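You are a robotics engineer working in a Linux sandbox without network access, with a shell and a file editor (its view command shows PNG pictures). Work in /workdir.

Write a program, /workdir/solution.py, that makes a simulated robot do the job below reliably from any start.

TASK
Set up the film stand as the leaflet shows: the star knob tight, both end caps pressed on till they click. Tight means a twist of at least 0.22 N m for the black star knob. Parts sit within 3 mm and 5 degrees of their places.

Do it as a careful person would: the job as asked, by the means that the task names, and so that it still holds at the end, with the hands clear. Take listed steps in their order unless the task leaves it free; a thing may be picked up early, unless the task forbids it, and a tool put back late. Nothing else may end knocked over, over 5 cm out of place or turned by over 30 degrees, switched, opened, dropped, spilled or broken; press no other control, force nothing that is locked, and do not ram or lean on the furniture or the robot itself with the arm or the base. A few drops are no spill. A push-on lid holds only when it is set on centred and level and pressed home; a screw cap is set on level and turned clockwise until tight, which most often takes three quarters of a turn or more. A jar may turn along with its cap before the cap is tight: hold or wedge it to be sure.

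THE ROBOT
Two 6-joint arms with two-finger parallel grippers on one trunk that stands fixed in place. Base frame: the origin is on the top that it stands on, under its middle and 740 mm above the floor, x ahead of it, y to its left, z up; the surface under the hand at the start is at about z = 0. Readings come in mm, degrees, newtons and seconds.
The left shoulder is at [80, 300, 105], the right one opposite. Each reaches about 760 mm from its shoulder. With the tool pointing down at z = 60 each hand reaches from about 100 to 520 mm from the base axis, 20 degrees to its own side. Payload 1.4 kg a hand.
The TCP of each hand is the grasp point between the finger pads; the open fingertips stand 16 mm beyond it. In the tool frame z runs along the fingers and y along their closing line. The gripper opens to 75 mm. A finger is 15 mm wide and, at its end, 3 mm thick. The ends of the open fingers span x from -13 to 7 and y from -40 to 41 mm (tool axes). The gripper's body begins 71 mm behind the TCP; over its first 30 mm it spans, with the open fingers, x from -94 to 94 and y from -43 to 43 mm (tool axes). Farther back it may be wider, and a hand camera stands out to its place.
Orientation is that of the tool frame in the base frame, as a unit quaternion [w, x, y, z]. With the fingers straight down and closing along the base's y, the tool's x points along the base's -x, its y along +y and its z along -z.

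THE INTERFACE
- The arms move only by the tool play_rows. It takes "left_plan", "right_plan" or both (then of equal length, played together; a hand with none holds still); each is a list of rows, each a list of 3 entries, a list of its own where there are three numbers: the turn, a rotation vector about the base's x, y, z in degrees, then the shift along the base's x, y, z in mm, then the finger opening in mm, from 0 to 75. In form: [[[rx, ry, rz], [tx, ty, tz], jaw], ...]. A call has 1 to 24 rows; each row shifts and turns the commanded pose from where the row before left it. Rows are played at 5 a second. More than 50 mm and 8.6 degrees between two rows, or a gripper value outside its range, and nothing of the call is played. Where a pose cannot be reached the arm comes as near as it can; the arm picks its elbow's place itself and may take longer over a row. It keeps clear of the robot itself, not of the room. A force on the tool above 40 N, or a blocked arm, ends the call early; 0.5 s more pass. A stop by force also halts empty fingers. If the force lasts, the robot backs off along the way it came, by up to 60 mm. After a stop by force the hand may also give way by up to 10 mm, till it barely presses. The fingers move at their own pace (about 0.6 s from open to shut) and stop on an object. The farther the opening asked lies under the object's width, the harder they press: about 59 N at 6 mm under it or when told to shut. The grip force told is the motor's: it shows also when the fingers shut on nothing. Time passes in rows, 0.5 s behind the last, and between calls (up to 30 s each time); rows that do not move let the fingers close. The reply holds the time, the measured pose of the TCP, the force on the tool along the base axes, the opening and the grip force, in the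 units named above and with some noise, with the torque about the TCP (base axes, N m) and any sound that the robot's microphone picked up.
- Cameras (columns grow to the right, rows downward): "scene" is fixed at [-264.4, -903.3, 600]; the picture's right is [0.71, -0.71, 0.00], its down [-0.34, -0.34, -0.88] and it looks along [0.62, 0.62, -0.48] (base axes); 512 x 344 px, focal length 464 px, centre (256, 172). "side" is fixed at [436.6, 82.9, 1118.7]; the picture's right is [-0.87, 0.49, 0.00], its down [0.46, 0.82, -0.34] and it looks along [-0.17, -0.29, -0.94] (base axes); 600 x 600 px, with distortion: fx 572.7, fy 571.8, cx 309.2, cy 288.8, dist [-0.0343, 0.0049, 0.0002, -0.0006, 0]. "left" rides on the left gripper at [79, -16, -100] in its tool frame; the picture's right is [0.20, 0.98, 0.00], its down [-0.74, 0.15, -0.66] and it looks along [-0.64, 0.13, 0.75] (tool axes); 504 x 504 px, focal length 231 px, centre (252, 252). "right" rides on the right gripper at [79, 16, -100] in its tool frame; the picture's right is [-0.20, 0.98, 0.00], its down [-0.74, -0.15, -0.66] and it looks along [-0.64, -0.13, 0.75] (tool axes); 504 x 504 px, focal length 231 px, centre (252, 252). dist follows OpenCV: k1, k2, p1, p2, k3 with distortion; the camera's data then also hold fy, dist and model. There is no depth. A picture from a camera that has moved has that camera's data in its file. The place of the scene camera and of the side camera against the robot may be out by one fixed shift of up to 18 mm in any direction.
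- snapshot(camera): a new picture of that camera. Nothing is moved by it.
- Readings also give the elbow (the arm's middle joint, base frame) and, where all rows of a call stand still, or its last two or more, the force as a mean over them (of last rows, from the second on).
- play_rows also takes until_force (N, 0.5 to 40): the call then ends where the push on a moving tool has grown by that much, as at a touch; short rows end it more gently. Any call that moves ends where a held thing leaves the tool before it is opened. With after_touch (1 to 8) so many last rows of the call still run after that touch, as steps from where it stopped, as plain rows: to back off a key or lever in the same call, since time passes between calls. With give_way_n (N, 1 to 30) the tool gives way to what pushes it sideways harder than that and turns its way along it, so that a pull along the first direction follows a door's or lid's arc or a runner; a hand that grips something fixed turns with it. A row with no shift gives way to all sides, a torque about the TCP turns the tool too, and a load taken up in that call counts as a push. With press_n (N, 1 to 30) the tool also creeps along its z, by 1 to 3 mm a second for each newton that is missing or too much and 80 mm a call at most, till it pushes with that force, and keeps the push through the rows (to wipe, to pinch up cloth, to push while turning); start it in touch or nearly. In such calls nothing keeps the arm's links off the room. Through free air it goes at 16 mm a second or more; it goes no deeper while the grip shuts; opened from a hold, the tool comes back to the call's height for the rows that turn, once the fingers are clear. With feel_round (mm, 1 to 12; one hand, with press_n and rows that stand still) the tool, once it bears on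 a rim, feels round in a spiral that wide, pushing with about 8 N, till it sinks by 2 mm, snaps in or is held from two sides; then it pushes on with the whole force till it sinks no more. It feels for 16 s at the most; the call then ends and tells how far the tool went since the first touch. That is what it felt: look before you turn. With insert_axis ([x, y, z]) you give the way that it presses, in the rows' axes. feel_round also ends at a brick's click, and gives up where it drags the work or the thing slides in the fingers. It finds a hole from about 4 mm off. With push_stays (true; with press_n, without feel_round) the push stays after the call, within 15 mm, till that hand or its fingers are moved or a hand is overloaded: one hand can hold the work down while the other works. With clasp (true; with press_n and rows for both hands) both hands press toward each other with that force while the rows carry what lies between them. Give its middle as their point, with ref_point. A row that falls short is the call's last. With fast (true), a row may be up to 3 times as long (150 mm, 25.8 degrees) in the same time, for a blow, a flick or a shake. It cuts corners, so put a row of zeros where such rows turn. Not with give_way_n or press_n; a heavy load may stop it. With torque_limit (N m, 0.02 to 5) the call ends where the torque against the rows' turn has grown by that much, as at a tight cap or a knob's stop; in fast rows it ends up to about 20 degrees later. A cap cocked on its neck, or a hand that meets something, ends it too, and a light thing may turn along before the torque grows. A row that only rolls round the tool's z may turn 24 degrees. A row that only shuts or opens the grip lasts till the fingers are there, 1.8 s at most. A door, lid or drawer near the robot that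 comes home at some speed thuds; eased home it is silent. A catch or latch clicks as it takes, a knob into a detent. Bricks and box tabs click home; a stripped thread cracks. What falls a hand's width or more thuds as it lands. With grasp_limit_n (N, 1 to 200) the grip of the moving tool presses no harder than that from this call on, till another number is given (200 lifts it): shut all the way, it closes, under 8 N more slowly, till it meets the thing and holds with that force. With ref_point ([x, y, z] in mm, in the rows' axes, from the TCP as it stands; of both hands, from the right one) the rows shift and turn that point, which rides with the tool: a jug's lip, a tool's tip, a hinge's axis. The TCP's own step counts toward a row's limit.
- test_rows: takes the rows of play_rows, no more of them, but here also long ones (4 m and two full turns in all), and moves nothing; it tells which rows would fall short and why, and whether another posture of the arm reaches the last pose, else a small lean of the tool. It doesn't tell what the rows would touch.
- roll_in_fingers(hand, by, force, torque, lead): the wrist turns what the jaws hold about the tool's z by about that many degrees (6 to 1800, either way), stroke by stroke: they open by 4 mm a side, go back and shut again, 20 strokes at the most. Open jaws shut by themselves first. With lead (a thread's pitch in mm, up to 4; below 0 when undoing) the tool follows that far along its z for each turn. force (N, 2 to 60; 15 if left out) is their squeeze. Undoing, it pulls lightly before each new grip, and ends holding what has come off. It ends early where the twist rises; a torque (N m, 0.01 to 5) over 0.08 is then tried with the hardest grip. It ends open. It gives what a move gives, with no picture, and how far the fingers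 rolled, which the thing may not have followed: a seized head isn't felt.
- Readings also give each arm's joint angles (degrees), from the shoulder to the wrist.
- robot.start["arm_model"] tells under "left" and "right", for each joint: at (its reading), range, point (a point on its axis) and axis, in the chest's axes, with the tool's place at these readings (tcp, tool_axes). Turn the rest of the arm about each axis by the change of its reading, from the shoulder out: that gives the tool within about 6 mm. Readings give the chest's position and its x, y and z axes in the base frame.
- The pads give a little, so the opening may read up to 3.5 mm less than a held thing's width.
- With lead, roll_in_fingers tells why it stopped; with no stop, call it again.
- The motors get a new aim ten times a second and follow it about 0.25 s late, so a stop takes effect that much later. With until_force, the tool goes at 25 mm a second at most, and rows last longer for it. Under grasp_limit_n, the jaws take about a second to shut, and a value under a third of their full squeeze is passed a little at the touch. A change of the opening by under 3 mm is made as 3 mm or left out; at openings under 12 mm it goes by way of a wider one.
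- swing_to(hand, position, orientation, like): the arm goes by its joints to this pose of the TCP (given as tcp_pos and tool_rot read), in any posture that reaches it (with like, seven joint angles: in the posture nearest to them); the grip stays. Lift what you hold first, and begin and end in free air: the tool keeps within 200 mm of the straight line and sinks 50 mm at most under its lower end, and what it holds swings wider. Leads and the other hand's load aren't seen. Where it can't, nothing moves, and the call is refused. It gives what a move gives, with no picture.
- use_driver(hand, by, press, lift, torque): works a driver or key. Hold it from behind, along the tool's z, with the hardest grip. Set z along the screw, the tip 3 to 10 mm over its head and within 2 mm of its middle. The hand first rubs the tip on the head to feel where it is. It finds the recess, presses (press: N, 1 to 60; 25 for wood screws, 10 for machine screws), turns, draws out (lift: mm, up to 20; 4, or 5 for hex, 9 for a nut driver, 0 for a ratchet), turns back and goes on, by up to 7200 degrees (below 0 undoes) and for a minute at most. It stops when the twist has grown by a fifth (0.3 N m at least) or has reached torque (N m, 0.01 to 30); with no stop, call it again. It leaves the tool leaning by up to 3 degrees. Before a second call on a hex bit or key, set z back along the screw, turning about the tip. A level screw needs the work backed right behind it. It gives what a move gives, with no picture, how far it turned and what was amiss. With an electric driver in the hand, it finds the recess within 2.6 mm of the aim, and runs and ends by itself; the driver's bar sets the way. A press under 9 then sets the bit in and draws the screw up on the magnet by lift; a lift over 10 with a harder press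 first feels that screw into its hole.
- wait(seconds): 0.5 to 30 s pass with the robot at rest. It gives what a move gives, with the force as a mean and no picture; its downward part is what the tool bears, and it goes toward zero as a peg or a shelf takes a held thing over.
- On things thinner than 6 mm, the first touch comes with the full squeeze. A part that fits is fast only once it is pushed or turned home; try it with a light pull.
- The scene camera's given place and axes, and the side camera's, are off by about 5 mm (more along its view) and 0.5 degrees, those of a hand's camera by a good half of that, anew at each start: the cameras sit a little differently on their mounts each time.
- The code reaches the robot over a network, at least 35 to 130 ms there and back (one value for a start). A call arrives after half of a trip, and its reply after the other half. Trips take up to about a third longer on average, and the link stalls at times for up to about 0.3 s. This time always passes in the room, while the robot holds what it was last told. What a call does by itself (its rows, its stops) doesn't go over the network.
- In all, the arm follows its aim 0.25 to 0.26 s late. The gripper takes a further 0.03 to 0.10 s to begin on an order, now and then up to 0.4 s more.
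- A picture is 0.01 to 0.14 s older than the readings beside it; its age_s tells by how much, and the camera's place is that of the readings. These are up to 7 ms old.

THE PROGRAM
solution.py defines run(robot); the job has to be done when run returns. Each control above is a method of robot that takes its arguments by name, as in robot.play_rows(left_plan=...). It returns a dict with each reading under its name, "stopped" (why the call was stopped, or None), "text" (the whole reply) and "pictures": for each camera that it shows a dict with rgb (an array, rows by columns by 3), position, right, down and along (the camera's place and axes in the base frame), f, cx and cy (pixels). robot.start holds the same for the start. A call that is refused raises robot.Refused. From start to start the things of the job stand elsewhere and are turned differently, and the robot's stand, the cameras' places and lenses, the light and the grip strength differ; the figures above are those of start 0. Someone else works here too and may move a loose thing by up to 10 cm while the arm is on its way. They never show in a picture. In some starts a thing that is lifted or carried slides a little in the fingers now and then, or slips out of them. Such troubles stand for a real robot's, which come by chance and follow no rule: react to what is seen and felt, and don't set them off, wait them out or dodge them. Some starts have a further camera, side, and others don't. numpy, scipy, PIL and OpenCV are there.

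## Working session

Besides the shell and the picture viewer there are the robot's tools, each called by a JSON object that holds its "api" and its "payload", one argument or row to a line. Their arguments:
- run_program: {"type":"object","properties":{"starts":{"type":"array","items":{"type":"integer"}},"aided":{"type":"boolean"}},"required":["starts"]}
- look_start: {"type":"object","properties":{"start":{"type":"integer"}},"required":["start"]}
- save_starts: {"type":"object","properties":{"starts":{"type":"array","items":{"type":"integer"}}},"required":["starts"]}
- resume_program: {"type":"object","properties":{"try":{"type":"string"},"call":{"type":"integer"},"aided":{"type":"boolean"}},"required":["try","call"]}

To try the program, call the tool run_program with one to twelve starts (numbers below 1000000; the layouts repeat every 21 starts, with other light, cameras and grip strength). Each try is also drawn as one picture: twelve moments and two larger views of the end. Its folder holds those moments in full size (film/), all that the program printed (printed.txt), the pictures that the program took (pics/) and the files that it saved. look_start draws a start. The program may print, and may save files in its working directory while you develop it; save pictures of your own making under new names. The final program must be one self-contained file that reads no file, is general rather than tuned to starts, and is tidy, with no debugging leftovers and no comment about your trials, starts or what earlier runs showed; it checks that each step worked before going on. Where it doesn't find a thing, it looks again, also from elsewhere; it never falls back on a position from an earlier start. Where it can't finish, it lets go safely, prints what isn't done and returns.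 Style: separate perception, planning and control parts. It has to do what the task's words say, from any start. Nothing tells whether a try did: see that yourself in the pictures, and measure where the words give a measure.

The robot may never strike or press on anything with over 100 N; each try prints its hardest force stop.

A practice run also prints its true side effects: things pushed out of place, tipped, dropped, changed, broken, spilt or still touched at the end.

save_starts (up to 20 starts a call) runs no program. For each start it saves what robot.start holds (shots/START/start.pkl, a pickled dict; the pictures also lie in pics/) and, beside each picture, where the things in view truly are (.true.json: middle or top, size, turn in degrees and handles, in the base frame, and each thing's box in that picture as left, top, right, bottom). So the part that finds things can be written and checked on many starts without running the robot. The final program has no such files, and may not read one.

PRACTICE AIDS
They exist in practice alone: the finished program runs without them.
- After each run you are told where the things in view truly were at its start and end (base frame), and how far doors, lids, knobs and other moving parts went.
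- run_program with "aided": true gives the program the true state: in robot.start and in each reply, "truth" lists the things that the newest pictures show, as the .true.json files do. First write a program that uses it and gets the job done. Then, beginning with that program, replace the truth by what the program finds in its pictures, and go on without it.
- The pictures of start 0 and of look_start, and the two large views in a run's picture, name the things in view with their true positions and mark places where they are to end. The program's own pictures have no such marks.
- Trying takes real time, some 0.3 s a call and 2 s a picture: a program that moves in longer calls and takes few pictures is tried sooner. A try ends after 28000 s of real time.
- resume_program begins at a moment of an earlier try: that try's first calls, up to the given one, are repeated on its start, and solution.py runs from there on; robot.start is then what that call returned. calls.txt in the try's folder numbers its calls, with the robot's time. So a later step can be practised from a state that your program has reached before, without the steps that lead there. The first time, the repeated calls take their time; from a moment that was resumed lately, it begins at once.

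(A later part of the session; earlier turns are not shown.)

```bash
cd /workdir && cat src/s1_geometry.py src/s2_models.py
```

```text
"""Sets up the film stand as its leaflet shows.

Units are millimetres, degrees, newtons and seconds; a pose is a 4 x 4 matrix.
The file has six parts: geometry, models, perception, planning, control and the task.
"""
import itertools
from dataclasses import dataclass, field, replace
from functools import cached_property, lru_cache

import cv2
import numpy as np
from scipy import ndimage
from scipy.cluster.vq import kmeans2
from scipy.linalg import block_diag
from scipy.spatial import ConvexHull
from scipy.spatial.transform import Rotation


# ======================================================================================
# Geometry and the arms' kinematics
# ======================================================================================

UP = np.array([0.0, 0.0, 1.0])


def vec(*values):
    return np.array(values, float)


def norm(v):
    return np.linalg.norm(v, axis=-1)


def wrap(angle, period=360.0):
    return (angle + period / 2) % period - period / 2


def heading(v):
    return np.degrees(np.arctan2(v[1], v[0]))


def direction(yaw):
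    return vec(np.cos(np.radians(yaw)), np.sin(np.radians(yaw)), 0)


def angle_between(a, b):
    return np.degrees(np.arccos(np.clip(a @ b / (norm(a) * norm(b)), -1, 1)))


def shift(x, y=None, z=None):
    pose = np.eye(4)
    pose[:3, 3] = x if y is None else (x, y, z)
    return pose


def turn(axis, angle):
    """A rotation about the x (0), y (1) or z (2) axis; many at once for many angles."""
    a = np.radians(angle)
    pose = np.zeros(np.shape(a) + (4, 4))
    i, j = (axis + 1) % 3, (axis + 2) % 3
    pose[..., axis, axis] = pose[..., 3, 3] = 1
    pose[..., i, i] = pose[..., j, j] = np.cos(a)
    pose[..., j, i] = np.sin(a)
    pose[..., i, j] = -np.sin(a)
    return pose


def inverse(pose):
    out = np.eye(4)
    out[:3, :3] = pose[:3, :3].T
    out[:3, 3] = -pose[:3, 3] @ pose[:3, :3]
    return out


def apply(pose, points):
    return points @ np.swapaxes(pose[..., :3, :3], -1, -2) + (
        pose[:3, 3] if pose.ndim == 2 else pose[..., None, :3, 3])


def nudge(pose, step):
    """Shifts a pose by step[:3] and turns it about its origin by the vector step[3:]."""
    out = pose.copy()
    out[:3, :3] = cv2.Rodrigues(np.radians(np.asarray(step[3:], float)))[0] @ pose[:3, :3]
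    out[:3, 3] += step[:3]
    return out


def difference(pose, start):
    """The step that nudges start onto pose."""
    spin = Rotation.from_matrix(pose[:3, :3] @ start[:3, :3].T).as_rotvec(degrees=True)
    return np.r_[pose[:3, 3] - start[:3, 3], spin]


def raised(pose, height):
    return shift(0, 0, height) @ pose


def turned(pose, axis, angles):
    """A pose turned clockwise by each of the angles about the upright line through a point."""
    return list(shift(axis) @ turn(2, -angles) @ shift(-axis) @ pose)


def spread(*sigmas):
    return np.diag(np.square(vec(*sigmas)))


HANDS = {"left": 1, "right": -1}
UPPER_ARM, FOREARM, WRIST = 264.0, vec(245, 0, 60), 74.0
TCP_FROM_WRIST = vec(44, 0, 166.4)
POINTING_DOWN = np.diag([-1.0, 1.0, -1.0, 1.0])
# The elbow is kept some degrees from its end: at full stretch the hand strays from where it is read.
JOINT_LIMITS = {
    "left": (vec(-173, -88, 31, -88, -88, -118), vec(148, 118, 175, 88, 88, 118)),
    "right": (vec(-148, -88, 31, -88, -88, -118), vec(173, 118, 175, 88, 88, 118)),
}
CAMERA_MOUNT = {
    "left": nudge(np.eye(4), (78.7, -16.4, -99.5, -34.35, -27.99, 74.68)),
    "right": nudge(np.eye(4), (78.7, 16.4, -99.5, -29.5, -36.27, 96.8)),
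}


def arm_base(hand):
    return vec(60, 300 * HANDS[hand], 105)


def bearing(hand, point):
    return heading(point - arm_base(hand))


def tool_pose(point, yaw, tilt):
    """The tool at a point, its closing line level, its fingers leaning by tilt toward yaw."""
    return shift(point) @ turn(2, yaw) @ turn(1, -tilt) @ POINTING_DOWN


def link_poses(hand, joints):
    """Poses of the upper arm, forearm, wrist and tool; the joints may be many sets."""
    q = np.moveaxis(np.asarray(joints, float), -1, 0)
    upper = shift(arm_base(hand)) @ turn(2, q[0]) @ shift(20, 0, 0) @ turn(1, q[1])
    fore = upper @ shift(0, 0, UPPER_ARM) @ turn(1, q[2] - 90)
    wrist = fore @ shift(FOREARM) @ turn(1, q[3] - 90) @ shift(0, 0, -WRIST)
    tool = wrist @ turn(0, q[4]) @ turn(2, q[5]) @ POINTING_DOWN @ shift(TCP_FROM_WRIST)
    return upper, fore, wrist, tool


def forward(hand, joints):
    return link_poses(hand, joints)[3]


def solve_joints(hand, poses):
    """The joints for one pose or many; NaN where the arm is too short."""
    rot = poses[..., :3, :3]
    wrist = poses[..., :3, 3] - rot @ TCP_FROM_WRIST - arm_base(hand)
    yaw = np.arctan2(wrist[..., 1], wrist[..., 0])
    m = turn(2, -np.degrees(yaw))[..., :3, :3] @ rot @ POINTING_DOWN[:3, :3]
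    pitch = np.arctan2(m[..., 0, 2], m[..., 2, 2])
    out = norm(wrist[..., :2]) - 20 + WRIST * np.sin(pitch)
    up = wrist[..., 2] + WRIST * np.cos(pitch)
    fore = norm(FOREARM)
    cosine = (out ** 2 + up ** 2 - UPPER_ARM ** 2 - fore ** 2) / (2 * UPPER_ARM * fore)
    bend = np.arccos(np.where(np.abs(cosine) < 1, cosine, np.nan))
    shoulder = np.arctan2(out, up) - np.arctan2(fore * np.sin(bend), UPPER_ARM + fore * np.cos(bend))
    elbow = bend + np.arctan2(FOREARM[2], FOREARM[0])
    return np.degrees(np.stack([
        yaw, shoulder, elbow, pitch + np.pi - shoulder - elbow,
        np.arcsin(np.clip(-m[..., 1, 2], -1, 1)), np.arctan2(m[..., 1, 0], m[..., 1, 1])], -1))


def within_limits(hand, joints, margin):
    """The joints, or NaN where one of them comes within the margin of its end."""
    low, high = JOINT_LIMITS[hand]
    return np.where(np.all((joints > low + margin) & (joints < high - margin), -1)[..., None], joints, np.nan)


# ======================================================================================
# Models: the shapes of the parts, the stand and the robot
# ======================================================================================

def along_line(a, b, spacing):
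    """Rows of a point, and the stretch of line that it stands for, from a to b."""
    count = max(1, round(norm(b - a) / spacing))
    return [(a + (b - a) * (k + 0.5) / count, (b - a) / count) for k in range(count)]


class Solid:
    """A convex body. An edge sample holds a point, a tangent and the normals on both sides."""

    def __init__(self, corners):
        corners = np.asarray(corners, float)
        hull = ConvexHull(corners)
        self.corners = corners[hull.vertices]
        self.planes = np.unique(hull.equations.round(5), axis=0)
        self.middle = (corners.min(0) + corners.max(0)) / 2
        self.radius = norm(corners - self.middle).max()
        normals, edges = hull.equations[:, :3], []
        for face, others in enumerate(hull.neighbors):
            for k, other in enumerate(others):
                if face < other and normals[face] @ normals[other] < 0.9999:
                    ends = corners[np.delete(hull.simplices[face], k)]
                    edges += [(*sample, normals[face], normals[other])
                              for sample in along_line(*ends, max(1.5, self.radius / 40))]
        self.edges = np.array(edges)

    def distance(self, points):
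        return (points @ self.planes[:, :3].T + self.planes[:, 3]).max(-1)

    def entry(self, eye, rays, swell):
        """At what multiple of each ray it enters the swollen body; infinity where it misses."""
        result = np.full(len(rays), np.inf)
        near = norm(np.cross(rays, self.middle - eye)) < (self.radius + 2 * abs(swell)) * norm(rays)
        if near.any():
            speed = rays[near] @ self.planes[:, :3].T + 1e-9
            reach = (swell - self.planes[:, 3] - self.planes[:, :3] @ eye) / speed
            enter = np.where(speed < 0, reach, 0).max(1)
            leave = np.where(speed > 0, reach, np.inf).min(1)
            result[near] = np.where(enter < leave, enter, np.inf)
        return result


def circle(radius, z, at=(0, 0), sides=40):
    a = np.linspace(0, 2 * np.pi, sides, endpoint=False)
    return np.c_[at[0] + radius * np.cos(a), at[1] + radius * np.sin(a), np.full(sides, z)]


def lathe(*profile, at=(0, 0), sides=40):
    """A convex turned body from (radius, height) pairs."""
    return Solid(np.vstack([circle(radius, z, at, sides) for radius, z in profile]))


def block(xs, ys, zs):
    return Solid(list(itertools.product(xs, ys, zs)))


def rim(radius, z, facing=1, at=(0, 0)):
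    """Edge samples round a hole in a level face."""
    points = circle(radius, z, at, max(16, int(4 * radius)))
    tangents = (np.roll(points, -1, 0) - np.roll(points, 1, 0)) / 2
    normals = np.tile(UP * facing, (len(points), 1))
    return np.stack([points, tangents, normals, normals], 1)


class Shape:
    """A thing made of convex bodies, with the rims of its holes. A smooth one shows no creases."""

    def __init__(self, *solids, rims=(), smooth=False):
        self.solids, self.smooth = solids, smooth
        self.edges = np.concatenate([solid.edges for solid in solids] + list(rims))
        self.corners = np.vstack([solid.corners for solid in solids])
        self.radius = norm(self.corners[:, :2]).max()

    def distance(self, points):
        return np.min([solid.distance(points) for solid in self.solids], 0)

    def entry(self, eye, rays, swell):
        return np.min([solid.entry(eye, rays, swell) for solid in self.solids], 0)

    @lru_cache(maxsize=None)
    def skin(self, spacing):
        """Points spread over the surface."""
        points = [self.corners, self.edges[:, 0]]
        for solid in self.solids:
            low, high = solid.corners.min(0), solid.corners.max(0)
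            axes = [np.linspace(a, b, int((b - a) / spacing) + 2) for a, b in zip(low, high)]
            grid = np.stack(np.meshgrid(*axes), -1).reshape(-1, 3)
            depths = grid @ solid.planes[:, :3].T + solid.planes[:, 3]
            depth, normal = depths.max(1), solid.planes[depths.argmax(1), :3]
            points.append((grid - normal * depth[:, None])[(depth < 0.1) & (depth > -spacing / 2)])
        points = np.vstack(points)
        points = points[self.distance(points) > -0.5]
        return points[np.unique(np.round(points / spacing), axis=0, return_index=True)[1]]


@dataclass(frozen=True, eq=False)
class Kind:
    """A sort of thing. Its frame lies in the middle of its foot, as it stands in the assembly.

    The shapes follow the edges that a camera sees, which lie a little inside the rounded corners.
    It is held across its y. Each of its `grips` tells how wide it is there and how far above its foot the
    fingertips are; the first is the usual one. It looks the same after a turn by `symmetry` (0: any turn),
    and it may lie in any of its `rests`.
    """
    name: str
    colour: str
    shape: Shape
    height: float
    grips: tuple = ()
    symmetry: float = 0.0
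    count: int = 1
    rests: tuple = (np.eye(4),)

    @property
    def opening(self):
        return min(75.0, self.grips[0][0] + 17.0)


def drum(radius, height, hole, bevel):
    return Shape(lathe((radius, bevel), (radius, height - bevel)),
                 rims=[rim(hole, height - bevel), rim(hole, bevel, -1)])


def plug(flange_up):
    def level(z):
        return 30 - z if flange_up else z
    return Shape(lathe((27, level(0.4)), (27, level(9.5))),
                 lathe((18.6, level(9.5)), (18.6, level(18.6)), (15.5, level(30))),
                 rims=[rim(5.9, level(30), 1 - 2 * flange_up), rim(5.6, level(0.4), 2 * flange_up - 1)])


def star_knob():
    profile = ((7.7, 8), (8, 8.3), (8, 22.2), (7.4, 23.5), (6.2, 24))
    lobes = [lathe(*profile, at=direction(yaw) * 16, sides=16) for yaw in range(0, 360, 60)]
    return Shape(lathe((13, 0), (13, 24), sides=24), *lobes, rims=[rim(5.3, 24)], smooth=True)


CORK = Kind("cork brake disc", "brown", drum(30, 10, 5.5, 0.3), 10, ((60, 2.5), (60, 4.5)))
RED_PLUG = Kind("red core plug", "red", plug(flange_up=False), 30, ((54, 2.5), (36, 20)))
FILM_ROLL = Kind("black film roll", "dusky", Shape(
    lathe((27.6, 4.6), (27.6, 55.4)), lathe((21.8, 0), (21.8, 60)), rims=[rim(19, 60), rim(19, 0, -1)]),
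    60, ((56, 24), (56, 36)))
YELLOW_PLUG = Kind("yellow core plug", "yellow", plug(flange_up=True), 30, ((54, 18), (54, 21)))
RING = Kind("steel pressure ring", "pale", drum(16, 10, 6.2, 0.2), 10, ((32, 2.5), (32, 4.5)))
KNOB = Kind("black star knob", "black", star_knob(), 24, ((42, 8), (42, 13)), symmetry=60)
ROLLER = Kind("white guide roller", "pale", drum(11, 75, 4.5, 0.4), 75, ((22, 42), (22, 58)), count=2,
              rests=(np.eye(4), shift(-37.5, 0, 11) @ turn(1, 90)))
TIE_BAR = Kind("tie bar", "pale", Shape(block((-42, 42), (-12, 12), (0.2, 9.8)), rims=[
    rim(4.5, z, facing, (x, 0)) for x in (-30.1, 30.1) for z, facing in ((9.8, 1), (0.2, -1))]),
    10, ((24, 2.5), (24, 4.5)), symmetry=180)
CAP = Kind("green end cap", "green", Shape(lathe((7.5, 0), (8, 0.5), (8, 14.5), (6.8, 15.5), (5, 16)), smooth=True),
           16, ((16, 4), (16, 8)), count=2)
HOLDER = Kind("roller holder", "brown", Shape(block((-60, 60), (-30, 30), (0.5, 11.5)), *(
    lathe((3.5, 11.5), (3.5, 40), at=(x, 0), sides=12) for x in (-30, 30))), 40, symmetry=180)
LOOSE_KINDS = (HOLDER, RED_PLUG, YELLOW_PLUG, CORK, FILM_ROLL, KNOB, CAP, ROLLER, TIE_BAR, RING)

SPINDLE, PINS = vec(0, 55, 126), (vec(-20, -30, 108), vec(20, -75, 108))
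STAND = Kind("film stand", "blue", Shape(block((-60, 60), (-115, 115), (0.7, 11)), *(
    lathe((radius, 11), (radius, top[2] - 1.1), (radius - 1.1, top[2]), at=top, sides=24)
    for top, radius in ((SPINDLE, 4.7), (PINS[0], 3.85), (PINS[1], 3.85)))), 126, symmetry=360)


@dataclass(frozen=True, eq=False)
class Step:
    """A step of the leaflet: what goes over which post, the height at which its foot ends up,
    and how far it may slide down by itself where the gripper has no room to follow."""
    kind: Kind
    post: np.ndarray
    height: float
    slide: float = 0.0

    @property
    def depth(self):
        return self.post[2] - self.height

    @property
    def pose(self):
        """The part's place in the stand's frame."""
        return shift(*self.post[:2], self.height) @ turn(2, heading(PINS[1] - PINS[0]))


STEPS = (
    Step(CORK, SPINDLE, 12, slide=60), Step(RED_PLUG, SPINDLE, 22, slide=50), Step(FILM_ROLL, SPINDLE, 32, slide=10),
    Step(YELLOW_PLUG, SPINDLE, 72, slide=10), Step(RING, SPINDLE, 102), Step(KNOB, SPINDLE, 112),
    Step(ROLLER, PINS[0], 12, slide=20), Step(ROLLER, PINS[1], 12, slide=20),
    Step(TIE_BAR, (PINS[0] + PINS[1]) / 2, 87), Step(CAP, PINS[0], 98), Step(CAP, PINS[1], 98))


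def prism(half_length, *section):
    return Solid([(x, y, z) for x in (-half_length, half_length) for y, z in section])


LEAFLET = Kind("leaflet", "paper", Shape(prism(210, (-96, 3), (-93, 1.5), (46, 263.5), (43, 265))), 265, symmetry=360)
LEAFLET_BULK = Shape(prism(210, (-97, 0), (-97, 4), (42, 266), (48, 266), (97, 0)))

FINGER_SECTIONS = ((16, -4.4, 2.7), (-11, -29.3, 7.5), (-24, -41.2, 12.9), (-42, -60, 20.6), (-51, -94, 24.5),
                   (-70, -94, 24.5))


def finger_solids(jaw, sections):
    """Both fingers between cross-sections, each given as its z, its farthest x and its thickness."""
    return [Solid([(x, side * (jaw / 2 + w), z) for z, far, thick in pair for x in (far, 6) for w in (0, thick)])
            for side in (1, -1) for pair in zip(sections, sections[1:])]


@lru_cache(maxsize=None)
def fingers(jaw):
    """The slender ends of the fingers in the tool's frame."""
    return Shape(*finger_solids(jaw, FINGER_SECTIONS[:3]), smooth=True)


@lru_cache(maxsize=None)
def palm(jaw):
    """The rest of the gripper in the tool's frame."""
    return Shape(*finger_solids(jaw, FINGER_SECTIONS[2:]), block((-94, 4), (-45, 45), (-100, -64)))


@lru_cache(maxsize=None)
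def hand_camera(hand):
    """The camera and its stick in the tool's frame."""
    lens = CAMERA_MOUNT[hand]
    body = apply(lens, np.array(list(itertools.product((-16, 16), (-16, 16), (-28, -1)))))
    stick = [(x, y + dy, z + dz) for x, y, z in ((-20, 0, -125), lens[:3, 3] - lens[:3, 2] * 18)
             for dy in (-7, 7) for dz in (-7, 7)]
    return Shape(Solid(body), Solid(stick))


ARM_BALLS = (
    ((0, 0, 0, 52), (0, 0, 65, 42), (0, 0, 130, 42), (0, 0, 195, 45), (0, 0, 264, 60)),
    ((40, 0, 55, 55), (100, 0, 60, 36), (150, 0, 60, 35), (200, 0, 60, 35), (245, 0, 60, 42)),
    ((0, 0, 35, 40), (0, 0, 0, 40), (60, 0, 0, 42)),
    ((-44, 0, -140, 38), (-44, 0, -110, 38)))

ROBOT_FEET = Shape(
    *(block((22, 98), (y - 102, y + 102), (0, 4)) for y in (-300, 300)),
    *(lathe((48, 0), (48, 140), at=(60, y), sides=12) for y in (-300, 300)),
    lathe((54, 0), (54, 50), sides=16), lathe((42, 50), (42, 110), sides=12),
    Solid(np.vstack([circle(25, 100, sides=8), circle(25, 700, at=(-250, 0), sides=8)])))


@dataclass(eq=False)
class Thing:
    """A thing of the job and where it is believed to be."""
    kind: Kind
    pose: np.ndarray
    quality: float = 0.0
    fitted: bool = False

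    @property
    def place(self):
        return self.pose[:3, 3]

    @property
    def middle(self):
        return apply(self.pose, UP * self.kind.height / 2)

    @property
    def bottom(self):
        return apply(self.pose, self.kind.shape.corners)[:, 2].min()

    @property
    def upright(self):
        return self.pose[2, 2] > 0.9

    @property
    def shows_yaw(self):
        return self.kind.symmetry > 0 or not self.upright

    @property
    def inside(self):
        """Some points a little under its surface."""
        skin = self.kind.shape.skin(6)
        return 0.75 * apply(self.pose, skin[::len(skin) // 60 | 1]) + 0.25 * self.middle

    def overlaps(self, other):
        """Whether the two would fill much of the same room."""
        return any((a.kind.shape.distance(apply(inverse(a.pose), b.inside)) < 0).mean() > 0.15
                   for a, b in ((self, other), (other, self)))
```

```bash
cd /workdir && cat src/s5_planning.py
```

```text
# ======================================================================================
# Planning: grips, free ways and places to set things down
# ======================================================================================

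def perch(yaw, roll):
    """A drawn-in posture in which the hand is high above everything."""
    return vec(yaw, -25, 88, 86, 0, roll)


def nearest_hand(point):
    return min(HANDS, key=lambda hand: norm(arm_base(hand) - point))


def grip_pose(tips, tilt):
    """The tool in a thing's frame as it holds the thing with its fingertips at a height, leaning by tilt."""
    pose = tool_pose(np.zeros(3), 0, tilt)
    on_axis, *corners = apply(pose, np.array([(1 + tilt / 15, 0, 16), (-4.4, 0, 16), (6, 0, 16)]))
    return shift(-on_axis[0], 0, tips - min(corner[2] for corner in corners)) @ pose


def holds(thing, seat):
    """Groups of grips for taking a thing to a seat, the handier ones first; each grip with its cost."""
    usual, high = (tips for _, tips in thing.kind.grips)
    if thing.upright:
        groups = [(usual, (0, 8, 16, 24, 32, 40)), (high, (8, 24, 40, 43, 46, 49, 52, 55))]
    elif seat.pose[2, 2] > 0.9:
        groups = [(high, (55, 61, 67))]
    else:
        groups = [(thing.kind.height / 2, (90, 105, 120))]
    return [[(grip_pose(tips, tilt), ((tilt - 8) / 14) ** 2) for tilt in tilts if tilt <= seat.most_tilt]
            for tips, tilts in groups]


def arm_balls(links):
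    """Centres and radii of balls that cover an arm down to its gripper."""
    centres = [apply(link, np.array(balls, float)[:, :3]) for link, balls in zip(links, ARM_BALLS)]
    return np.concatenate(centres, -2), vec(*(ball[3] for balls in ARM_BALLS for ball in balls))


@lru_cache(maxsize=None)
def hand_points(hand, jaw):
    """Points on the hand in the tool's frame, each with the room that it wants round it."""
    parts = ((fingers(jaw).skin(4), 0), (palm(jaw).skin(10), 3), (hand_camera(hand).skin(10), 5))
    return np.vstack([points for points, _ in parts]), np.concatenate([[room] * len(points) for points, room in parts])


@dataclass(eq=False)
class Load:
    """A thing in a hand, its pose in the tool's frame and how wide it is between the fingers."""
    thing: Thing
    pose: np.ndarray
    width: float


@dataclass
class Option:
    """A pose of the tool at which it takes or leaves a thing, reached in a straight line from `away`."""
    cost: float
    pose: np.ndarray
    away: np.ndarray


@dataclass
class Seat:
    """Where a thing is to go: from `rise` above, let go at most `slide` above, with room to turn by `twist`."""
    pose: np.ndarray
    rise: float = 30.0
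    slide: float = 0.0
    twist: float = 0.0
    most_tilt: float = 180.0


@dataclass
class Transfer:
    cost: float
    hand: str
    thing: Thing
    seat: Seat
    pick: Option
    place: Option


def cheapest(ways):
    return min(filter(None, ways), key=lambda way: way.cost, default=None)


class Planner:
    """Plans for one arm at a time, while the other is at rest."""

    PICK_LIFT = 50
    LEAST_GAP, FREE_GAP, TRAVEL_HEIGHT = 2.5, 14.0, 85.0

    def __init__(self, scene):
        self.scene, self.calibration = scene, scene.calibration
        self.rests = {hand: perch(0, 0) for hand in HANDS}
        self.failed_picks = []

    def choose_rests(self):
        """An idle arm turns as far outward as the wall and the leaflet let it."""
        for hand, outward in HANDS.items():
            postures = np.array([perch(outward * yaw, 0) for yaw in range(0, 61, 10)])
            free = np.logical_and.accumulate(self.gaps(hand, postures, 75) > 50)
            self.rests[hand] = postures[max(0, free.sum() - 1)]

    # ---------------------------------------------------------------- room round the arm

    def obstacles(self, without):
        scene = self.scene
        shapes = [(ROBOT_FEET, np.eye(4)), (LEAFLET_BULK, scene.leaflet.pose)]
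        shapes += [(t.kind.shape, t.pose) for t in [scene.stand] + scene.things if t not in without]
        return [(solid, pose) for shape, pose in shapes for solid in shape.solids]

    def gaps(self, hand, joints, jaw, load=None, without=(), close=False):
        """The room round the arm in each posture. Close work may come right down to what lies under it."""
        links = self.calibration.links(hand, joints)
        local, wanted = hand_points(hand, round(jaw))
        if load:
            skin = apply(load.pose, load.thing.kind.shape.skin(6))
            local, wanted = np.vstack([local, skin]), np.r_[wanted, np.ones(len(skin))]
        centres, radii = arm_balls(links)
        points = np.concatenate([apply(links[3], local), centres[:, 4:]], 1).astype(np.float32)
        wanted = np.r_[wanted, radii[4:] + 5]
        lowest = (points[..., 2] - wanted).min(1)
        gaps = np.where(close & (lowest > 1), 50.0, lowest)
        gaps = np.minimum(gaps, (self.scene.wall_distance(points) - wanted - 10).min(1))
        low, high = points.min(1) - 90, points.max(1) + 90
        for solid, pose in self.obstacles(without):
            corners = apply(pose, solid.corners)
            first, last = corners.min(0), corners.max(0)
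            rows = np.flatnonzero(np.all((high > first) & (low < last), 1) & ~(close & (lowest > last[2] + 1)))
            beyond = np.maximum(first - points[rows], points[rows] - last).max(-1) - wanted
            row, column = np.nonzero(beyond < 25)
            distance = solid.distance(apply(inverse(pose), points[rows[row], column])) - wanted[column]
            np.minimum.at(gaps, rows[row], np.maximum(distance, beyond[row, column]))
        own = norm(points[:, :len(local), None] - centres[:, None, :4]) - radii[:4]
        return np.minimum(np.minimum(gaps, own.min((1, 2)) - 5), self.gaps_to_other_arm(hand, points, wanted))

    def gaps_to_other_arm(self, hand, points, wanted):
        other = next(other for other in HANDS if other != hand)
        links = self.calibration.links(other, self.rests[other])
        centres, radii = arm_balls(links)
        centres = np.vstack([centres[1:], apply(links[3], np.array([(-35, 0, -50), (79, 0, -100)]))])
        step = np.r_[0:points.shape[1] - 11:12, points.shape[1] - 11:points.shape[1]]
        return (norm(points[:, step, None] - centres) - wanted[step, None] - np.r_[radii[1:], 90, 45] - 25).min((1, 2))

    def route(self, hand, start, goal, jaw, load=None):
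        """Postures that lead the arm to the goal through free air, high above the table if it can be; or None."""
        ends = np.array([start, goal])
        end_gaps, end_places = self.gaps(hand, ends, jaw, load), forward(hand, ends)[:, :3, 3]
        height = self.TRAVEL_HEIGHT + 16 + (load.thing.kind.grips[0][1] if load else 0)
        random = np.random.default_rng(0)

        def free(a, b, climb):
            line = np.linspace(a, b, int(np.abs(b - a).max() / 2.5) + 2)
            offsets = forward(hand, line)[:, None, :3, 3] - end_places
            floor = np.minimum(height, (end_places[:, 2] + climb * norm(offsets[..., :2])).min(1) - 4)
            if climb and np.any(offsets[:, 0, 2] + end_places[0, 2] < floor):
                return False
            wanted = np.minimum(self.FREE_GAP, (end_gaps - 1.5 + 0.15 * np.maximum(norm(offsets) - 40, 0)).min(1))
            return np.all(self.gaps(hand, line, jaw, load) >= wanted)

        def exits(joints, climb, scatter):
            tool = self.calibration.tool(hand, joints)
            ways = [[joints]] + [[joints, self.calibration.joints(hand, raised(tool, up))] for up in (35, 80)]
            ways = [way for way in ways if np.isfinite(way).all()]
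            for way, share in itertools.product(list(ways), (0.3, 0.6, 1.0)):
                high = way[-1] + share * (perch(joints[0], joints[5]) - way[-1])
                ways.append(way + [within_limits(hand, high + scatter * random.normal(0, (12, 9, 12, 15, 9, 25)), 1)])
            return [way for way in ways if np.isfinite(way).all() and all(
                free(a, b, climb) for a, b in zip(way, way[1:]))]

        if free(start, goal, 0.6):
            return [goal]
        for climb, scatter in ((0.6, 0), (0, 0), (0, 1), (0, 1), (0, 2)):
            pairs = itertools.product(exits(start, climb, scatter), exits(goal, climb, scatter))
            for out, back in sorted(pairs, key=lambda p: np.abs(np.diff(p[0] + p[1][::-1], axis=0)).max(1).sum())[:40]:
                if free(out[-1], back[-1], climb):
                    return out[1:] + back[::-1]
        return None

    # ---------------------------------------------------------------- grips

    def rate(self, hand, poses, shifts, jaw, without):
        """The cost of working at each of the tool's poses after each shift; infinite where it can't be."""
        joints = self.calibration.joints(hand, np.array([shift(step) @ poses for step in shifts]))
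        reached = np.isfinite(joints).all(-1) & np.isfinite(joints[-1]).all(-1)
        costs = np.full(reached.shape, np.inf)
        if reached.any():
            joints = joints[reached]
            gaps = self.gaps(hand, joints, jaw, without=without, close=True)
            low, high = JOINT_LIMITS[hand]
            strain = np.maximum(0, 1 - np.minimum(joints - low, high - joints) / 10).sum(1)
            cost = 16 / np.clip(gaps, 1, 16) + strain + np.abs(joints[:, 4]) / 60 + np.abs(joints[:, 5]) / 200
            costs[reached] = np.where(gaps > self.LEAST_GAP, cost, np.inf)
        return costs

    def rate_picks(self, hand, thing, poses, away, without=()):
        """The cost of taking a thing at each of the tool's poses; the camera has to see it on the way down."""
        costs = self.rate(hand, poses, np.outer((0, 0.28, 0.6, 1), away), thing.kind.opening, (thing, *without)).max(0)
        near = [t for t in [self.scene.stand] + self.scene.things
                if t not in (thing, *without) and norm(t.place - thing.place) < 220]
        points = thing.inside
        for k in np.flatnonzero(np.isfinite(costs)):
            eye, shown = (poses[k] @ CAMERA_MOUNT[hand])[:3, 3] + away, np.ones(len(points), bool)
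            for other in near:
                shown &= other.kind.shape.entry(
                    apply(inverse(other.pose), eye), (points - eye) @ other.pose[:3, :3], 2.0) > 1
            costs[k] += 5 * (1 - shown.mean()) if shown.mean() > 0.35 else np.inf
            costs[k] += 8 * sum(norm(difference(poses[k], pose)) < 20 for pose in self.failed_picks)
        return costs

    def is_free(self, thing, seat, without=()):
        """Whether no loose thing is in a thing's own way down to its seat."""
        poses = np.array([raised(seat.pose, height) for height in np.arange(0, seat.rise, 5)])
        points = apply(poses, thing.kind.shape.skin(6))
        return all(other.kind.shape.distance(apply(inverse(other.pose), points)).min() > 4
                   for other in self.scene.things
                   if not other.fitted and other not in (thing, *without) and norm(other.place - seat.pose[:3, 3]) < 200)

    def pick(self, hand, thing, hold, without=()):
        """The best way to take a thing so that the tool has the pose `hold` in its frame, or None."""
        kind = thing.kind
        ends = [thing.pose] + [thing.pose @ shift(0, 0, kind.height) @ turn(0, 180)] * (not thing.upright)
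        poses = np.concatenate([end @ turn(2, np.arange(0, 360, kind.symmetry or 15)) for end in ends]) @ hold
        poses = poses[(np.abs(poses[:, 2, 1]) < 0.1) & (poses[:, 2, 2] < -0.4)]
        for back in (0, 45):
            away = UP * self.PICK_LIFT - direction(bearing(hand, thing.place)) * back
            costs = self.rate_picks(hand, thing, poses, away, without)
            if np.isfinite(costs).any():
                return Option(costs.min() + back / 10, poses[costs.argmin()], away)
        return None

    def place(self, hand, thing, hold, seat, without=()):
        """The best way to bring a held thing to its seat, or None."""
        kind = thing.kind
        poses = seat.pose @ turn(2, np.arange(0, 360, 180 if kind is TIE_BAR else 15)) @ hold
        drops = np.arange(0, seat.slide + 1, 5.0)
        heights = np.r_[drops, np.linspace(drops[-1], seat.rise + 2, 5)[1:]]
        costs = self.rate(hand, poses, np.outer(heights, UP), kind.opening, (thing, *without))
        turns = [np.roll(costs, step, 1) for step in range(round(seat.twist / 15) + 1)]
        costs[:-1] = np.max(turns, 0)[:-1]
        costs = np.maximum.accumulate(costs[::-1])[::-1][:len(drops)] + drops[:, None] / 8
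        if not np.isfinite(costs).any():
            return None
        drop, best = np.unravel_index(costs.argmin(), costs.shape)
        return Option(costs[drop, best], raised(poses[best], drops[drop]), UP * (seat.rise - drops[drop]))

    def transfer(self, thing, seat, without=()):
        """The best way for one hand to take a thing to its seat, or None."""
        if not self.is_free(thing, seat, without):
            return None
        for group in holds(thing, seat):
            ways = []
            for hand, (hold, cost) in itertools.product(HANDS, group):
                pick = self.pick(hand, thing, hold, without)
                place = pick and self.place(hand, thing, hold, seat, without)
                if place:
                    ways.append(Transfer(pick.cost + place.cost + cost, hand, thing, seat, pick, place))
            if ways:
                return cheapest(ways)
        return None

    # ---------------------------------------------------------------- detours

    def free_seats(self, thing, hands, lying=False):
        """Bare places amid the things and the robot's feet, those first that are roomy and handy for the hands."""
        scene = self.scene
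        cells = scene.cells[::4, ::4][ndimage.binary_erosion(scene.bare, iterations=3)[::4, ::4]]
        obstacles = self.obstacles([thing])
        known = np.vstack([apply(pose, solid.corners) for solid, pose in obstacles])
        planes = ConvexHull(known[known[:, 2] < 15, :2]).equations
        cells = cells[(cells[:, :2] @ planes[:, :2].T + planes[:, 2]).max(1) < -40]
        room = np.min([solid.distance(apply(inverse(pose), cells + 5 * UP)) for solid, pose in obstacles], 0)
        room -= thing.kind.height / 2 if lying else thing.kind.shape.radius
        costs = 100 / np.clip(room, 1, 100) + sum(
            ((norm(cells - arm_base(hand) * (1, 1, 0)) - 370) / 110) ** 2 for hand in hands)
        costs[(room < 20) | (cells[:, 0] < 110) | (norm(cells - thing.place) < 60)] = np.inf
        while np.isfinite(costs).any():
            cell = cells[costs.argmin()]
            costs[norm(cells - cell) < 50] = np.inf
            between = np.mean([bearing(hand, cell) for hand in hands])
            for yaw in (between + 90, between)[:1 + (thing.kind is TIE_BAR)]:
                yield Seat(shift(cell) @ turn(2, yaw) @ thing.kind.rests[lying])

    def parking(self, thing, seat=None, without=()):
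        """A transfer to a free place on the table, from which the thing can go on to its seat if one is given."""
        hands = [nearest_hand(thing.place), nearest_hand((seat or thing).pose[:3, 3])]
        ways = []
        for stop in itertools.islice(self.free_seats(thing, hands), 12):
            second = seat and self.transfer(Thing(thing.kind, stop.pose), seat, (thing, *without))
            first = (second or not seat) and self.transfer(thing, stop, without)
            if first:
                ways.append(replace(first, cost=first.cost + (second.cost if second else 0)))
            if len(ways) == 3:
                break
        return cheapest(ways)

    def relaying(self, thing, without=()):
        """A transfer of a lying thing to where it lies handy for being stood up."""
        for stop in itertools.islice(self.free_seats(thing, [nearest_hand(thing.place)], lying=True), 6):
            way = self.transfer(thing, stop, without)
            if way and self.parking(Thing(thing.kind, stop.pose), None, (thing, *without)):
                return way
        return None

    def next_transfer(self, things, seat):
        """What to do next to get one of the things to the seat: take it there, park it, or clear its way."""
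        def best(without=()):
            direct = cheapest(self.transfer(thing, seat, without) for thing in things)
            return (direct or cheapest(self.parking(thing, seat, without) for thing in things)
                    or cheapest(self.relaying(thing, without) for thing in things if not thing.upright))

        def nearness(other):
            return min(norm(other.place - point) for point in [seat.pose[:3, 3]] + [thing.place for thing in things])

        way = best()
        others = [t for t in self.scene.things if not t.fitted and t.kind is not HOLDER and t not in things]
        for other in sorted(others, key=nearness)[:3]:
            way = way or (best([other]) and self.parking(other))
        return way

    def set_aside(self, hand, load):
        """A free seat for a held thing and the way to it, or None."""
        seats = [self.free_seats(load.thing, [hand], lying) for lying in range(len(load.thing.kind.rests))]
        for stop in itertools.chain(*(itertools.islice(some, 16) for some in seats)):
            place = self.place(hand, load.thing, inverse(load.pose), stop)
            if place:
                return stop, place
        return None

    # ---------------------------------------------------------------- looking

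    def lookouts(self, hand):
        """Postures high above the table from which to look for things."""
        postures = np.array([(yaw, *stretch, 0, roll) for yaw in range(-90, 91, 18) for roll in (-108, -60, 60, 108)
                             for stretch in ((-25, 88, 86), (0, 80, 75), (20, 60, 70))], float)
        return postures[self.gaps(hand, postures, 75) > 20]

    def best_views(self, pictures, points, weights, without=()):
        """Orders pictures not yet taken by how much they would show of the weighted points."""
        def rough(picture):
            local = apply(inverse(self.calibration.camera(picture)), points)
            pixels = picture.pixels(local)
            return (picture.inside(pixels, 20) & (pixels[:, 1] < 270)) @ (weights / np.maximum(norm(local), 280) ** 2)

        return sorted(sorted(pictures, key=rough)[-12:], key=lambda p: -self.scene.sight(p, points, without) @ weights)
```

```bash
cd /workdir && cat src/s3_vision.py
```

```text
# ======================================================================================
# Perception: fitting shapes to pictures
# ======================================================================================

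def sample(image, pixels, method=cv2.INTER_LINEAR):
    """The image's values at a two-dimensional array of pixel positions."""
    return cv2.remap(image, pixels.astype(np.float32), None, method, borderMode=cv2.BORDER_REPLICATE)


class Picture:
    """A hand camera's picture with its edges and colours, and how the arm stood for it."""

    def __init__(self, hand, data, joints, jaw):
        self.hand, self.joints, self.jaw = hand, joints, jaw
        self.rgb = np.asarray(data["rgb"])
        self.focal, self.centre = data["f"], vec(data["cx"], data["cy"]) - 0.5
        self.size = vec(*self.rgb.shape[1::-1])
        self.masks = {}

    @cached_property
    def slopes(self):
        """Gradients of brightness and of two colour differences, against the local brightness."""
        mix = np.float32([[0.3, 0.5, 0.2], [-0.8, 1.6, -0.8], [0.7, 0, -0.7]])
        image = cv2.GaussianBlur(cv2.transform(self.rgb.astype(np.float32), mix), (0, 0), 0.6)
        level = cv2.GaussianBlur(image[..., 0], (0, 0), 6)[..., None] + 40
        return [cv2.Scharr(image, -1, dx, 1 - dx) / (32 * level) for dx in (1, 0)]

    @cached_property
    def edge_field(self):
        """Edge strength from 0 to 1 as a vector that turns twice as fast as the edge."""
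        gx, gy = self.slopes
        doubled = np.dstack([(gx * gx - gy * gy).sum(2), 2 * (gx * gy).sum(2)])
        return doubled / (norm(doubled)[..., None] + 0.035 ** 2)

    @cached_property
    def tones(self):
        """Logarithmic brightness, greenness and warmth."""
        mix = np.float32([[0.3, 0.5, 0.2], [-0.5, 1, -0.5], [0.5, 0, -0.5]])
        return cv2.transform(np.log(cv2.GaussianBlur(self.rgb.astype(np.float32), (0, 0), 0.8) + 4), mix)

    def pixels(self, points):
        """Where points given in the camera's axes appear."""
        return points[..., :2] / np.maximum(points[..., 2:], 1) * self.focal + self.centre

    def rays(self, pixels):
        flat = (pixels - self.centre) / self.focal
        return np.concatenate([flat, np.ones_like(flat[..., :1])], -1)

    def inside(self, pixels, border=3):
        return np.all((pixels > border) & (pixels < self.size - 1 - border), -1)

    def nearest_edges(self, pixels, normals, reach):
        """How far along each normal the best edge lies, and how clear it is from 0 to 1."""
        steps = np.arange(-reach - 1, reach + 1.01, 0.5)
        line = pixels[:, None] + normals[:, None] * steps[:, None]
        gx, gy = (sample(slope, line, cv2.INTER_CUBIC) for slope in self.slopes)
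        nx, ny = normals.T[:, :, None, None]
        across, lengthwise = norm(gx * nx + gy * ny), norm(gx * ny - gy * nx)
        before, here, after = across[:, :-2], across[:, 1:-1], across[:, 2:]
        power = np.maximum(here ** 2 - 3 * lengthwise[:, 1:-1] ** 2, 0)
        clear = (here >= before) * (here >= after) * power / (power + 0.02 ** 2)
        best = (clear * here ** 0.5 * np.exp(-(steps[1:-1] / reach) ** 2)).argmax(1)
        a, b, c, clear = (v[np.arange(len(best)), best] for v in (before, here, after, clear))
        return steps[best + 1] + 0.25 * np.clip((c - a) / (2 * b - a - c + 1e-9), -1, 1), clear


@dataclass
class View:
    """A picture with its camera's place, the colour masks for it and what may hide things in it."""
    picture: Picture
    camera: np.ndarray
    table_tone: np.ndarray
    screens: list = field(default_factory=list)

    def mask(self, colour):
        masks = self.picture.masks
        if colour not in masks:
            masks[colour] = colour_mask(self.picture, self.table_tone, colour)
        return masks[colour]

    def pixels(self, points):
        return self.picture.pixels(apply(inverse(self.camera), points))

    def ground(self, pixels, height):
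        """Where the rays through pixels come down to a height."""
        rays = self.picture.rays(pixels) @ self.camera[:3, :3].T
        drop = (height - self.camera[2, 3]) / np.minimum(rays[..., 2:], -0.02)
        return self.camera[:3, 3] + rays * drop

    def open_to(self, points):
        """Which points lie in the picture and are hidden by none of the screens."""
        eye = self.camera[:3, 3]
        shown = self.picture.inside(self.pixels(points))
        for shape, pose, swell in self.screens:
            if shown.any():
                shown[shown] = shape.entry(
                    apply(inverse(pose), eye), (points[shown] - eye) @ pose[:3, :3], swell) > 1
        return shown


class Outline:
    """The edges of a shape as a view would show them, and how they move when it is nudged."""

    def __init__(self, view, shape, pose, most=160):
        eye = apply(inverse(pose), view.camera[:3, 3])
        edges = shape.edges
        facing = np.einsum("nij,nj->ni", edges[:, 2:], eye - edges[:, 0]) > 0
        bend = (edges[:, 2] * edges[:, 3]).sum(1)
        border = facing[:, 0] != facing[:, 1]
        keep = border | (facing.all(1) & ((bend < 0.6) | (bend > 0.99999)))
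        edges, border = edges[keep], border[keep]
        rays = edges[:, 0] - eye
        length = norm(np.cross(rays, edges[:, 1])) / norm(rays) ** 2 * view.picture.focal
        count = np.cumsum(length) // max(2.0, length.sum() / (1.5 * most))
        keep = np.diff(count, prepend=-1) > 0
        edges, border, rays = edges[keep], border[keep], rays[keep]
        entry = shape.entry(eye, rays, -0.25)
        points, outer = apply(pose, edges[:, 0]), border & np.isinf(entry)
        shown = entry > 1
        if shape.smooth:
            shown &= outer | np.all(edges[:, 2] == edges[:, 3], 1)
        keep = shown & view.open_to(points)
        self.share, self.outer = keep.sum() / max(1, shown.sum()), outer[keep]
        edges, rays, points = edges[keep], rays[keep], points[keep]
        normals = np.cross(rays, edges[:, 1])
        normals *= np.where((normals * edges[:, 2:].sum(1)).sum(1) < 0, -1, 1)[:, None]
        normals = (normals @ pose[:3, :3].T @ view.camera[:3, :3])[:, :2]
        self.normals = normals / (norm(normals)[:, None] + 1e-9)
        self.points, self.pixels = points, view.pixels(points)
        arms = points - pose[:3, 3]
        moves = [np.broadcast_to(axis, arms.shape) for axis in np.eye(3)]
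        moves += [np.radians(np.cross(axis, arms)) for axis in np.eye(3)]
        self.motion = np.stack([view.pixels(points + move * 0.01) - self.pixels for move in moves], -1) * 100

    def scores(self, view, steps, colour, blur):
        """How well edges and colour agree with the outline after each of the steps."""
        pixels = self.pixels + np.einsum("nik,sk->sni", self.motion, steps)
        low = np.maximum(pixels.min((0, 1)) - 8, 0).astype(int).clip(0, view.picture.size.astype(int) - 4)
        high = np.maximum(pixels.max((0, 1)) + 9, low + 4).astype(int)

        def soften(image):
            return cv2.GaussianBlur(image[low[1]:high[1], low[0]:high[0]], (0, 0), blur)

        nx, ny = self.normals.T
        doubled = sample(soften(view.picture.edge_field), pixels - low)
        score = doubled[..., 0] * (nx * nx - ny * ny) + doubled[..., 1] * 2 * nx * ny
        if colour and self.outer.any():
            mask, step = soften(view.mask(colour)), self.normals * (1.5 + blur / 2)
            score += self.outer * (sample(mask, pixels - low - step) - 0.7 * sample(mask, pixels - low + step))
        return score.mean(1)


@dataclass
class Fit:
    """A shape's pose in one view.

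    Support is the share of its outline that the picture confirms, tint the share that has its colour.
    The colour tells things apart from afar; under the hand, shade and reflections may drown it.
    """
    pose: np.ndarray
    cov: np.ndarray
    support: float = 0.0
    tint: float = 0.0
    share: float = 0.0
    count: int = 0

    @property
    def quality(self):
        return self.support * min(1.0, self.tint / 0.6)


def search_pose(view, shape, colour, pose, cov):
    """Draws poses from the prior and narrows in on those that match the picture best."""
    random = np.random.default_rng(0)
    weights, step, scatter = np.linalg.inv(cov), np.zeros(6), cov
    for _ in range(6):
        outline = Outline(view, shape, nudge(pose, step), most=70)
        if len(outline.pixels) < 8:
            break
        wander = np.sqrt(np.einsum("nik,kl,nil->n", outline.motion, scatter, outline.motion).mean())
        if wander < 0.9:
            break
        trials = random.standard_normal((900 if wander > 5 else 300, 6)) @ np.linalg.cholesky(scatter).T * 1.4
        trials[0] = 0
        scores = outline.scores(view, trials, colour, np.clip(wander / 4, 0.7, 3))
        scores -= 0.006 * np.einsum("si,ij,sj->s", trials + step, weights, trials + step)
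        best = trials[np.argsort(-scores)[:12]]
        scatter = 0.5 * np.cov(best.T) + 0.12 * scatter
        step = step + best[0]
    return step


def fit_pose(view, shape, colour, pose, cov, search=True):
    """The most likely pose of a shape, given a prior pose, its covariance and the view."""
    step = np.r_[search_pose(view, shape, colour, pose, cov) if search else np.zeros(6), 0]
    prior = block_diag(np.linalg.inv(cov), 1 / 0.15 ** 2)
    for reach in (2.5, 2.0, 1.5, 1.5):
        outline = Outline(view, shape, nudge(pose, step[:6]))
        if len(outline.pixels) < 8:
            return Fit(pose, cov)
        offsets, clear = view.picture.nearest_edges(outline.pixels, outline.normals, reach)
        slopes = np.c_[np.einsum("ni,nik->nk", outline.normals, outline.motion), outline.outer]
        offsets, change = offsets - step[6] * outline.outer, np.zeros(7)
        for scale in (reach / 2, reach / 3, reach / 4):
            weights = clear / (1 + ((offsets - slopes @ change) / scale) ** 2) ** 2 / 0.4 ** 2
            information = slopes.T @ (slopes * weights[:, None]) + prior
            change = np.linalg.solve(information, slopes.T @ (weights * offsets) - prior @ step)
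        step += change
    agreed = (np.abs(offsets - slopes @ change) < 0.8) & (clear > 0.35)
    tint = 1.0
    if colour and outline.outer.any():
        tint = sample(view.mask(colour), (outline.pixels - 2 * outline.normals)[None, outline.outer]).mean()
    return Fit(nudge(pose, step[:6]), np.linalg.inv(information)[:6, :6],
               agreed.mean(), float(tint), outline.share, len(agreed))


def colour_mask(picture, table_tone, colour):
    """Marks the pixels of a colour, judged against the table's tone so that the light drops out."""
    level, green, warm = np.moveaxis(picture.tones - np.float32([0, *table_tone]), -1, 0)
    like_table = (np.abs(green) < 0.05) & (np.abs(warm) < 0.09)
    light = level - np.percentile(level[like_table] if like_table.sum() > 2000 else level, 70)
    tests = {
        "table": lambda: like_table & (light > -1.0),
        "blue": lambda: (warm < -0.2) & (green < 0.15),
        "red": lambda: (green < -0.24) & (warm > 0.07),
        "yellow": lambda: (warm > 0.3) & (green > 0.08) & (green > warm - 0.33),
        "brown": lambda: (warm > 0.15) & (green < warm - 0.19) & (green > -0.22) & (green < 0.12),
        "green": lambda: (green > 0.2) & (warm < 0.15) & (light > -1.8),
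        "black": lambda: light < -0.85,
        "dusky": lambda: (light < -0.6) & (np.abs(green) < 0.16) & (warm > -0.1) & (warm < 0.3),
        "paper": lambda: (green < -0.06) & (green > -0.25) & (np.abs(warm) < 0.25) & (light > -0.3),
        "pale": lambda: (green < -0.04) & (green > -0.25) & (warm > -0.25) & (warm < 0.12) & (light > -0.9),
    }
    return tests[colour]().astype(np.float32)
```

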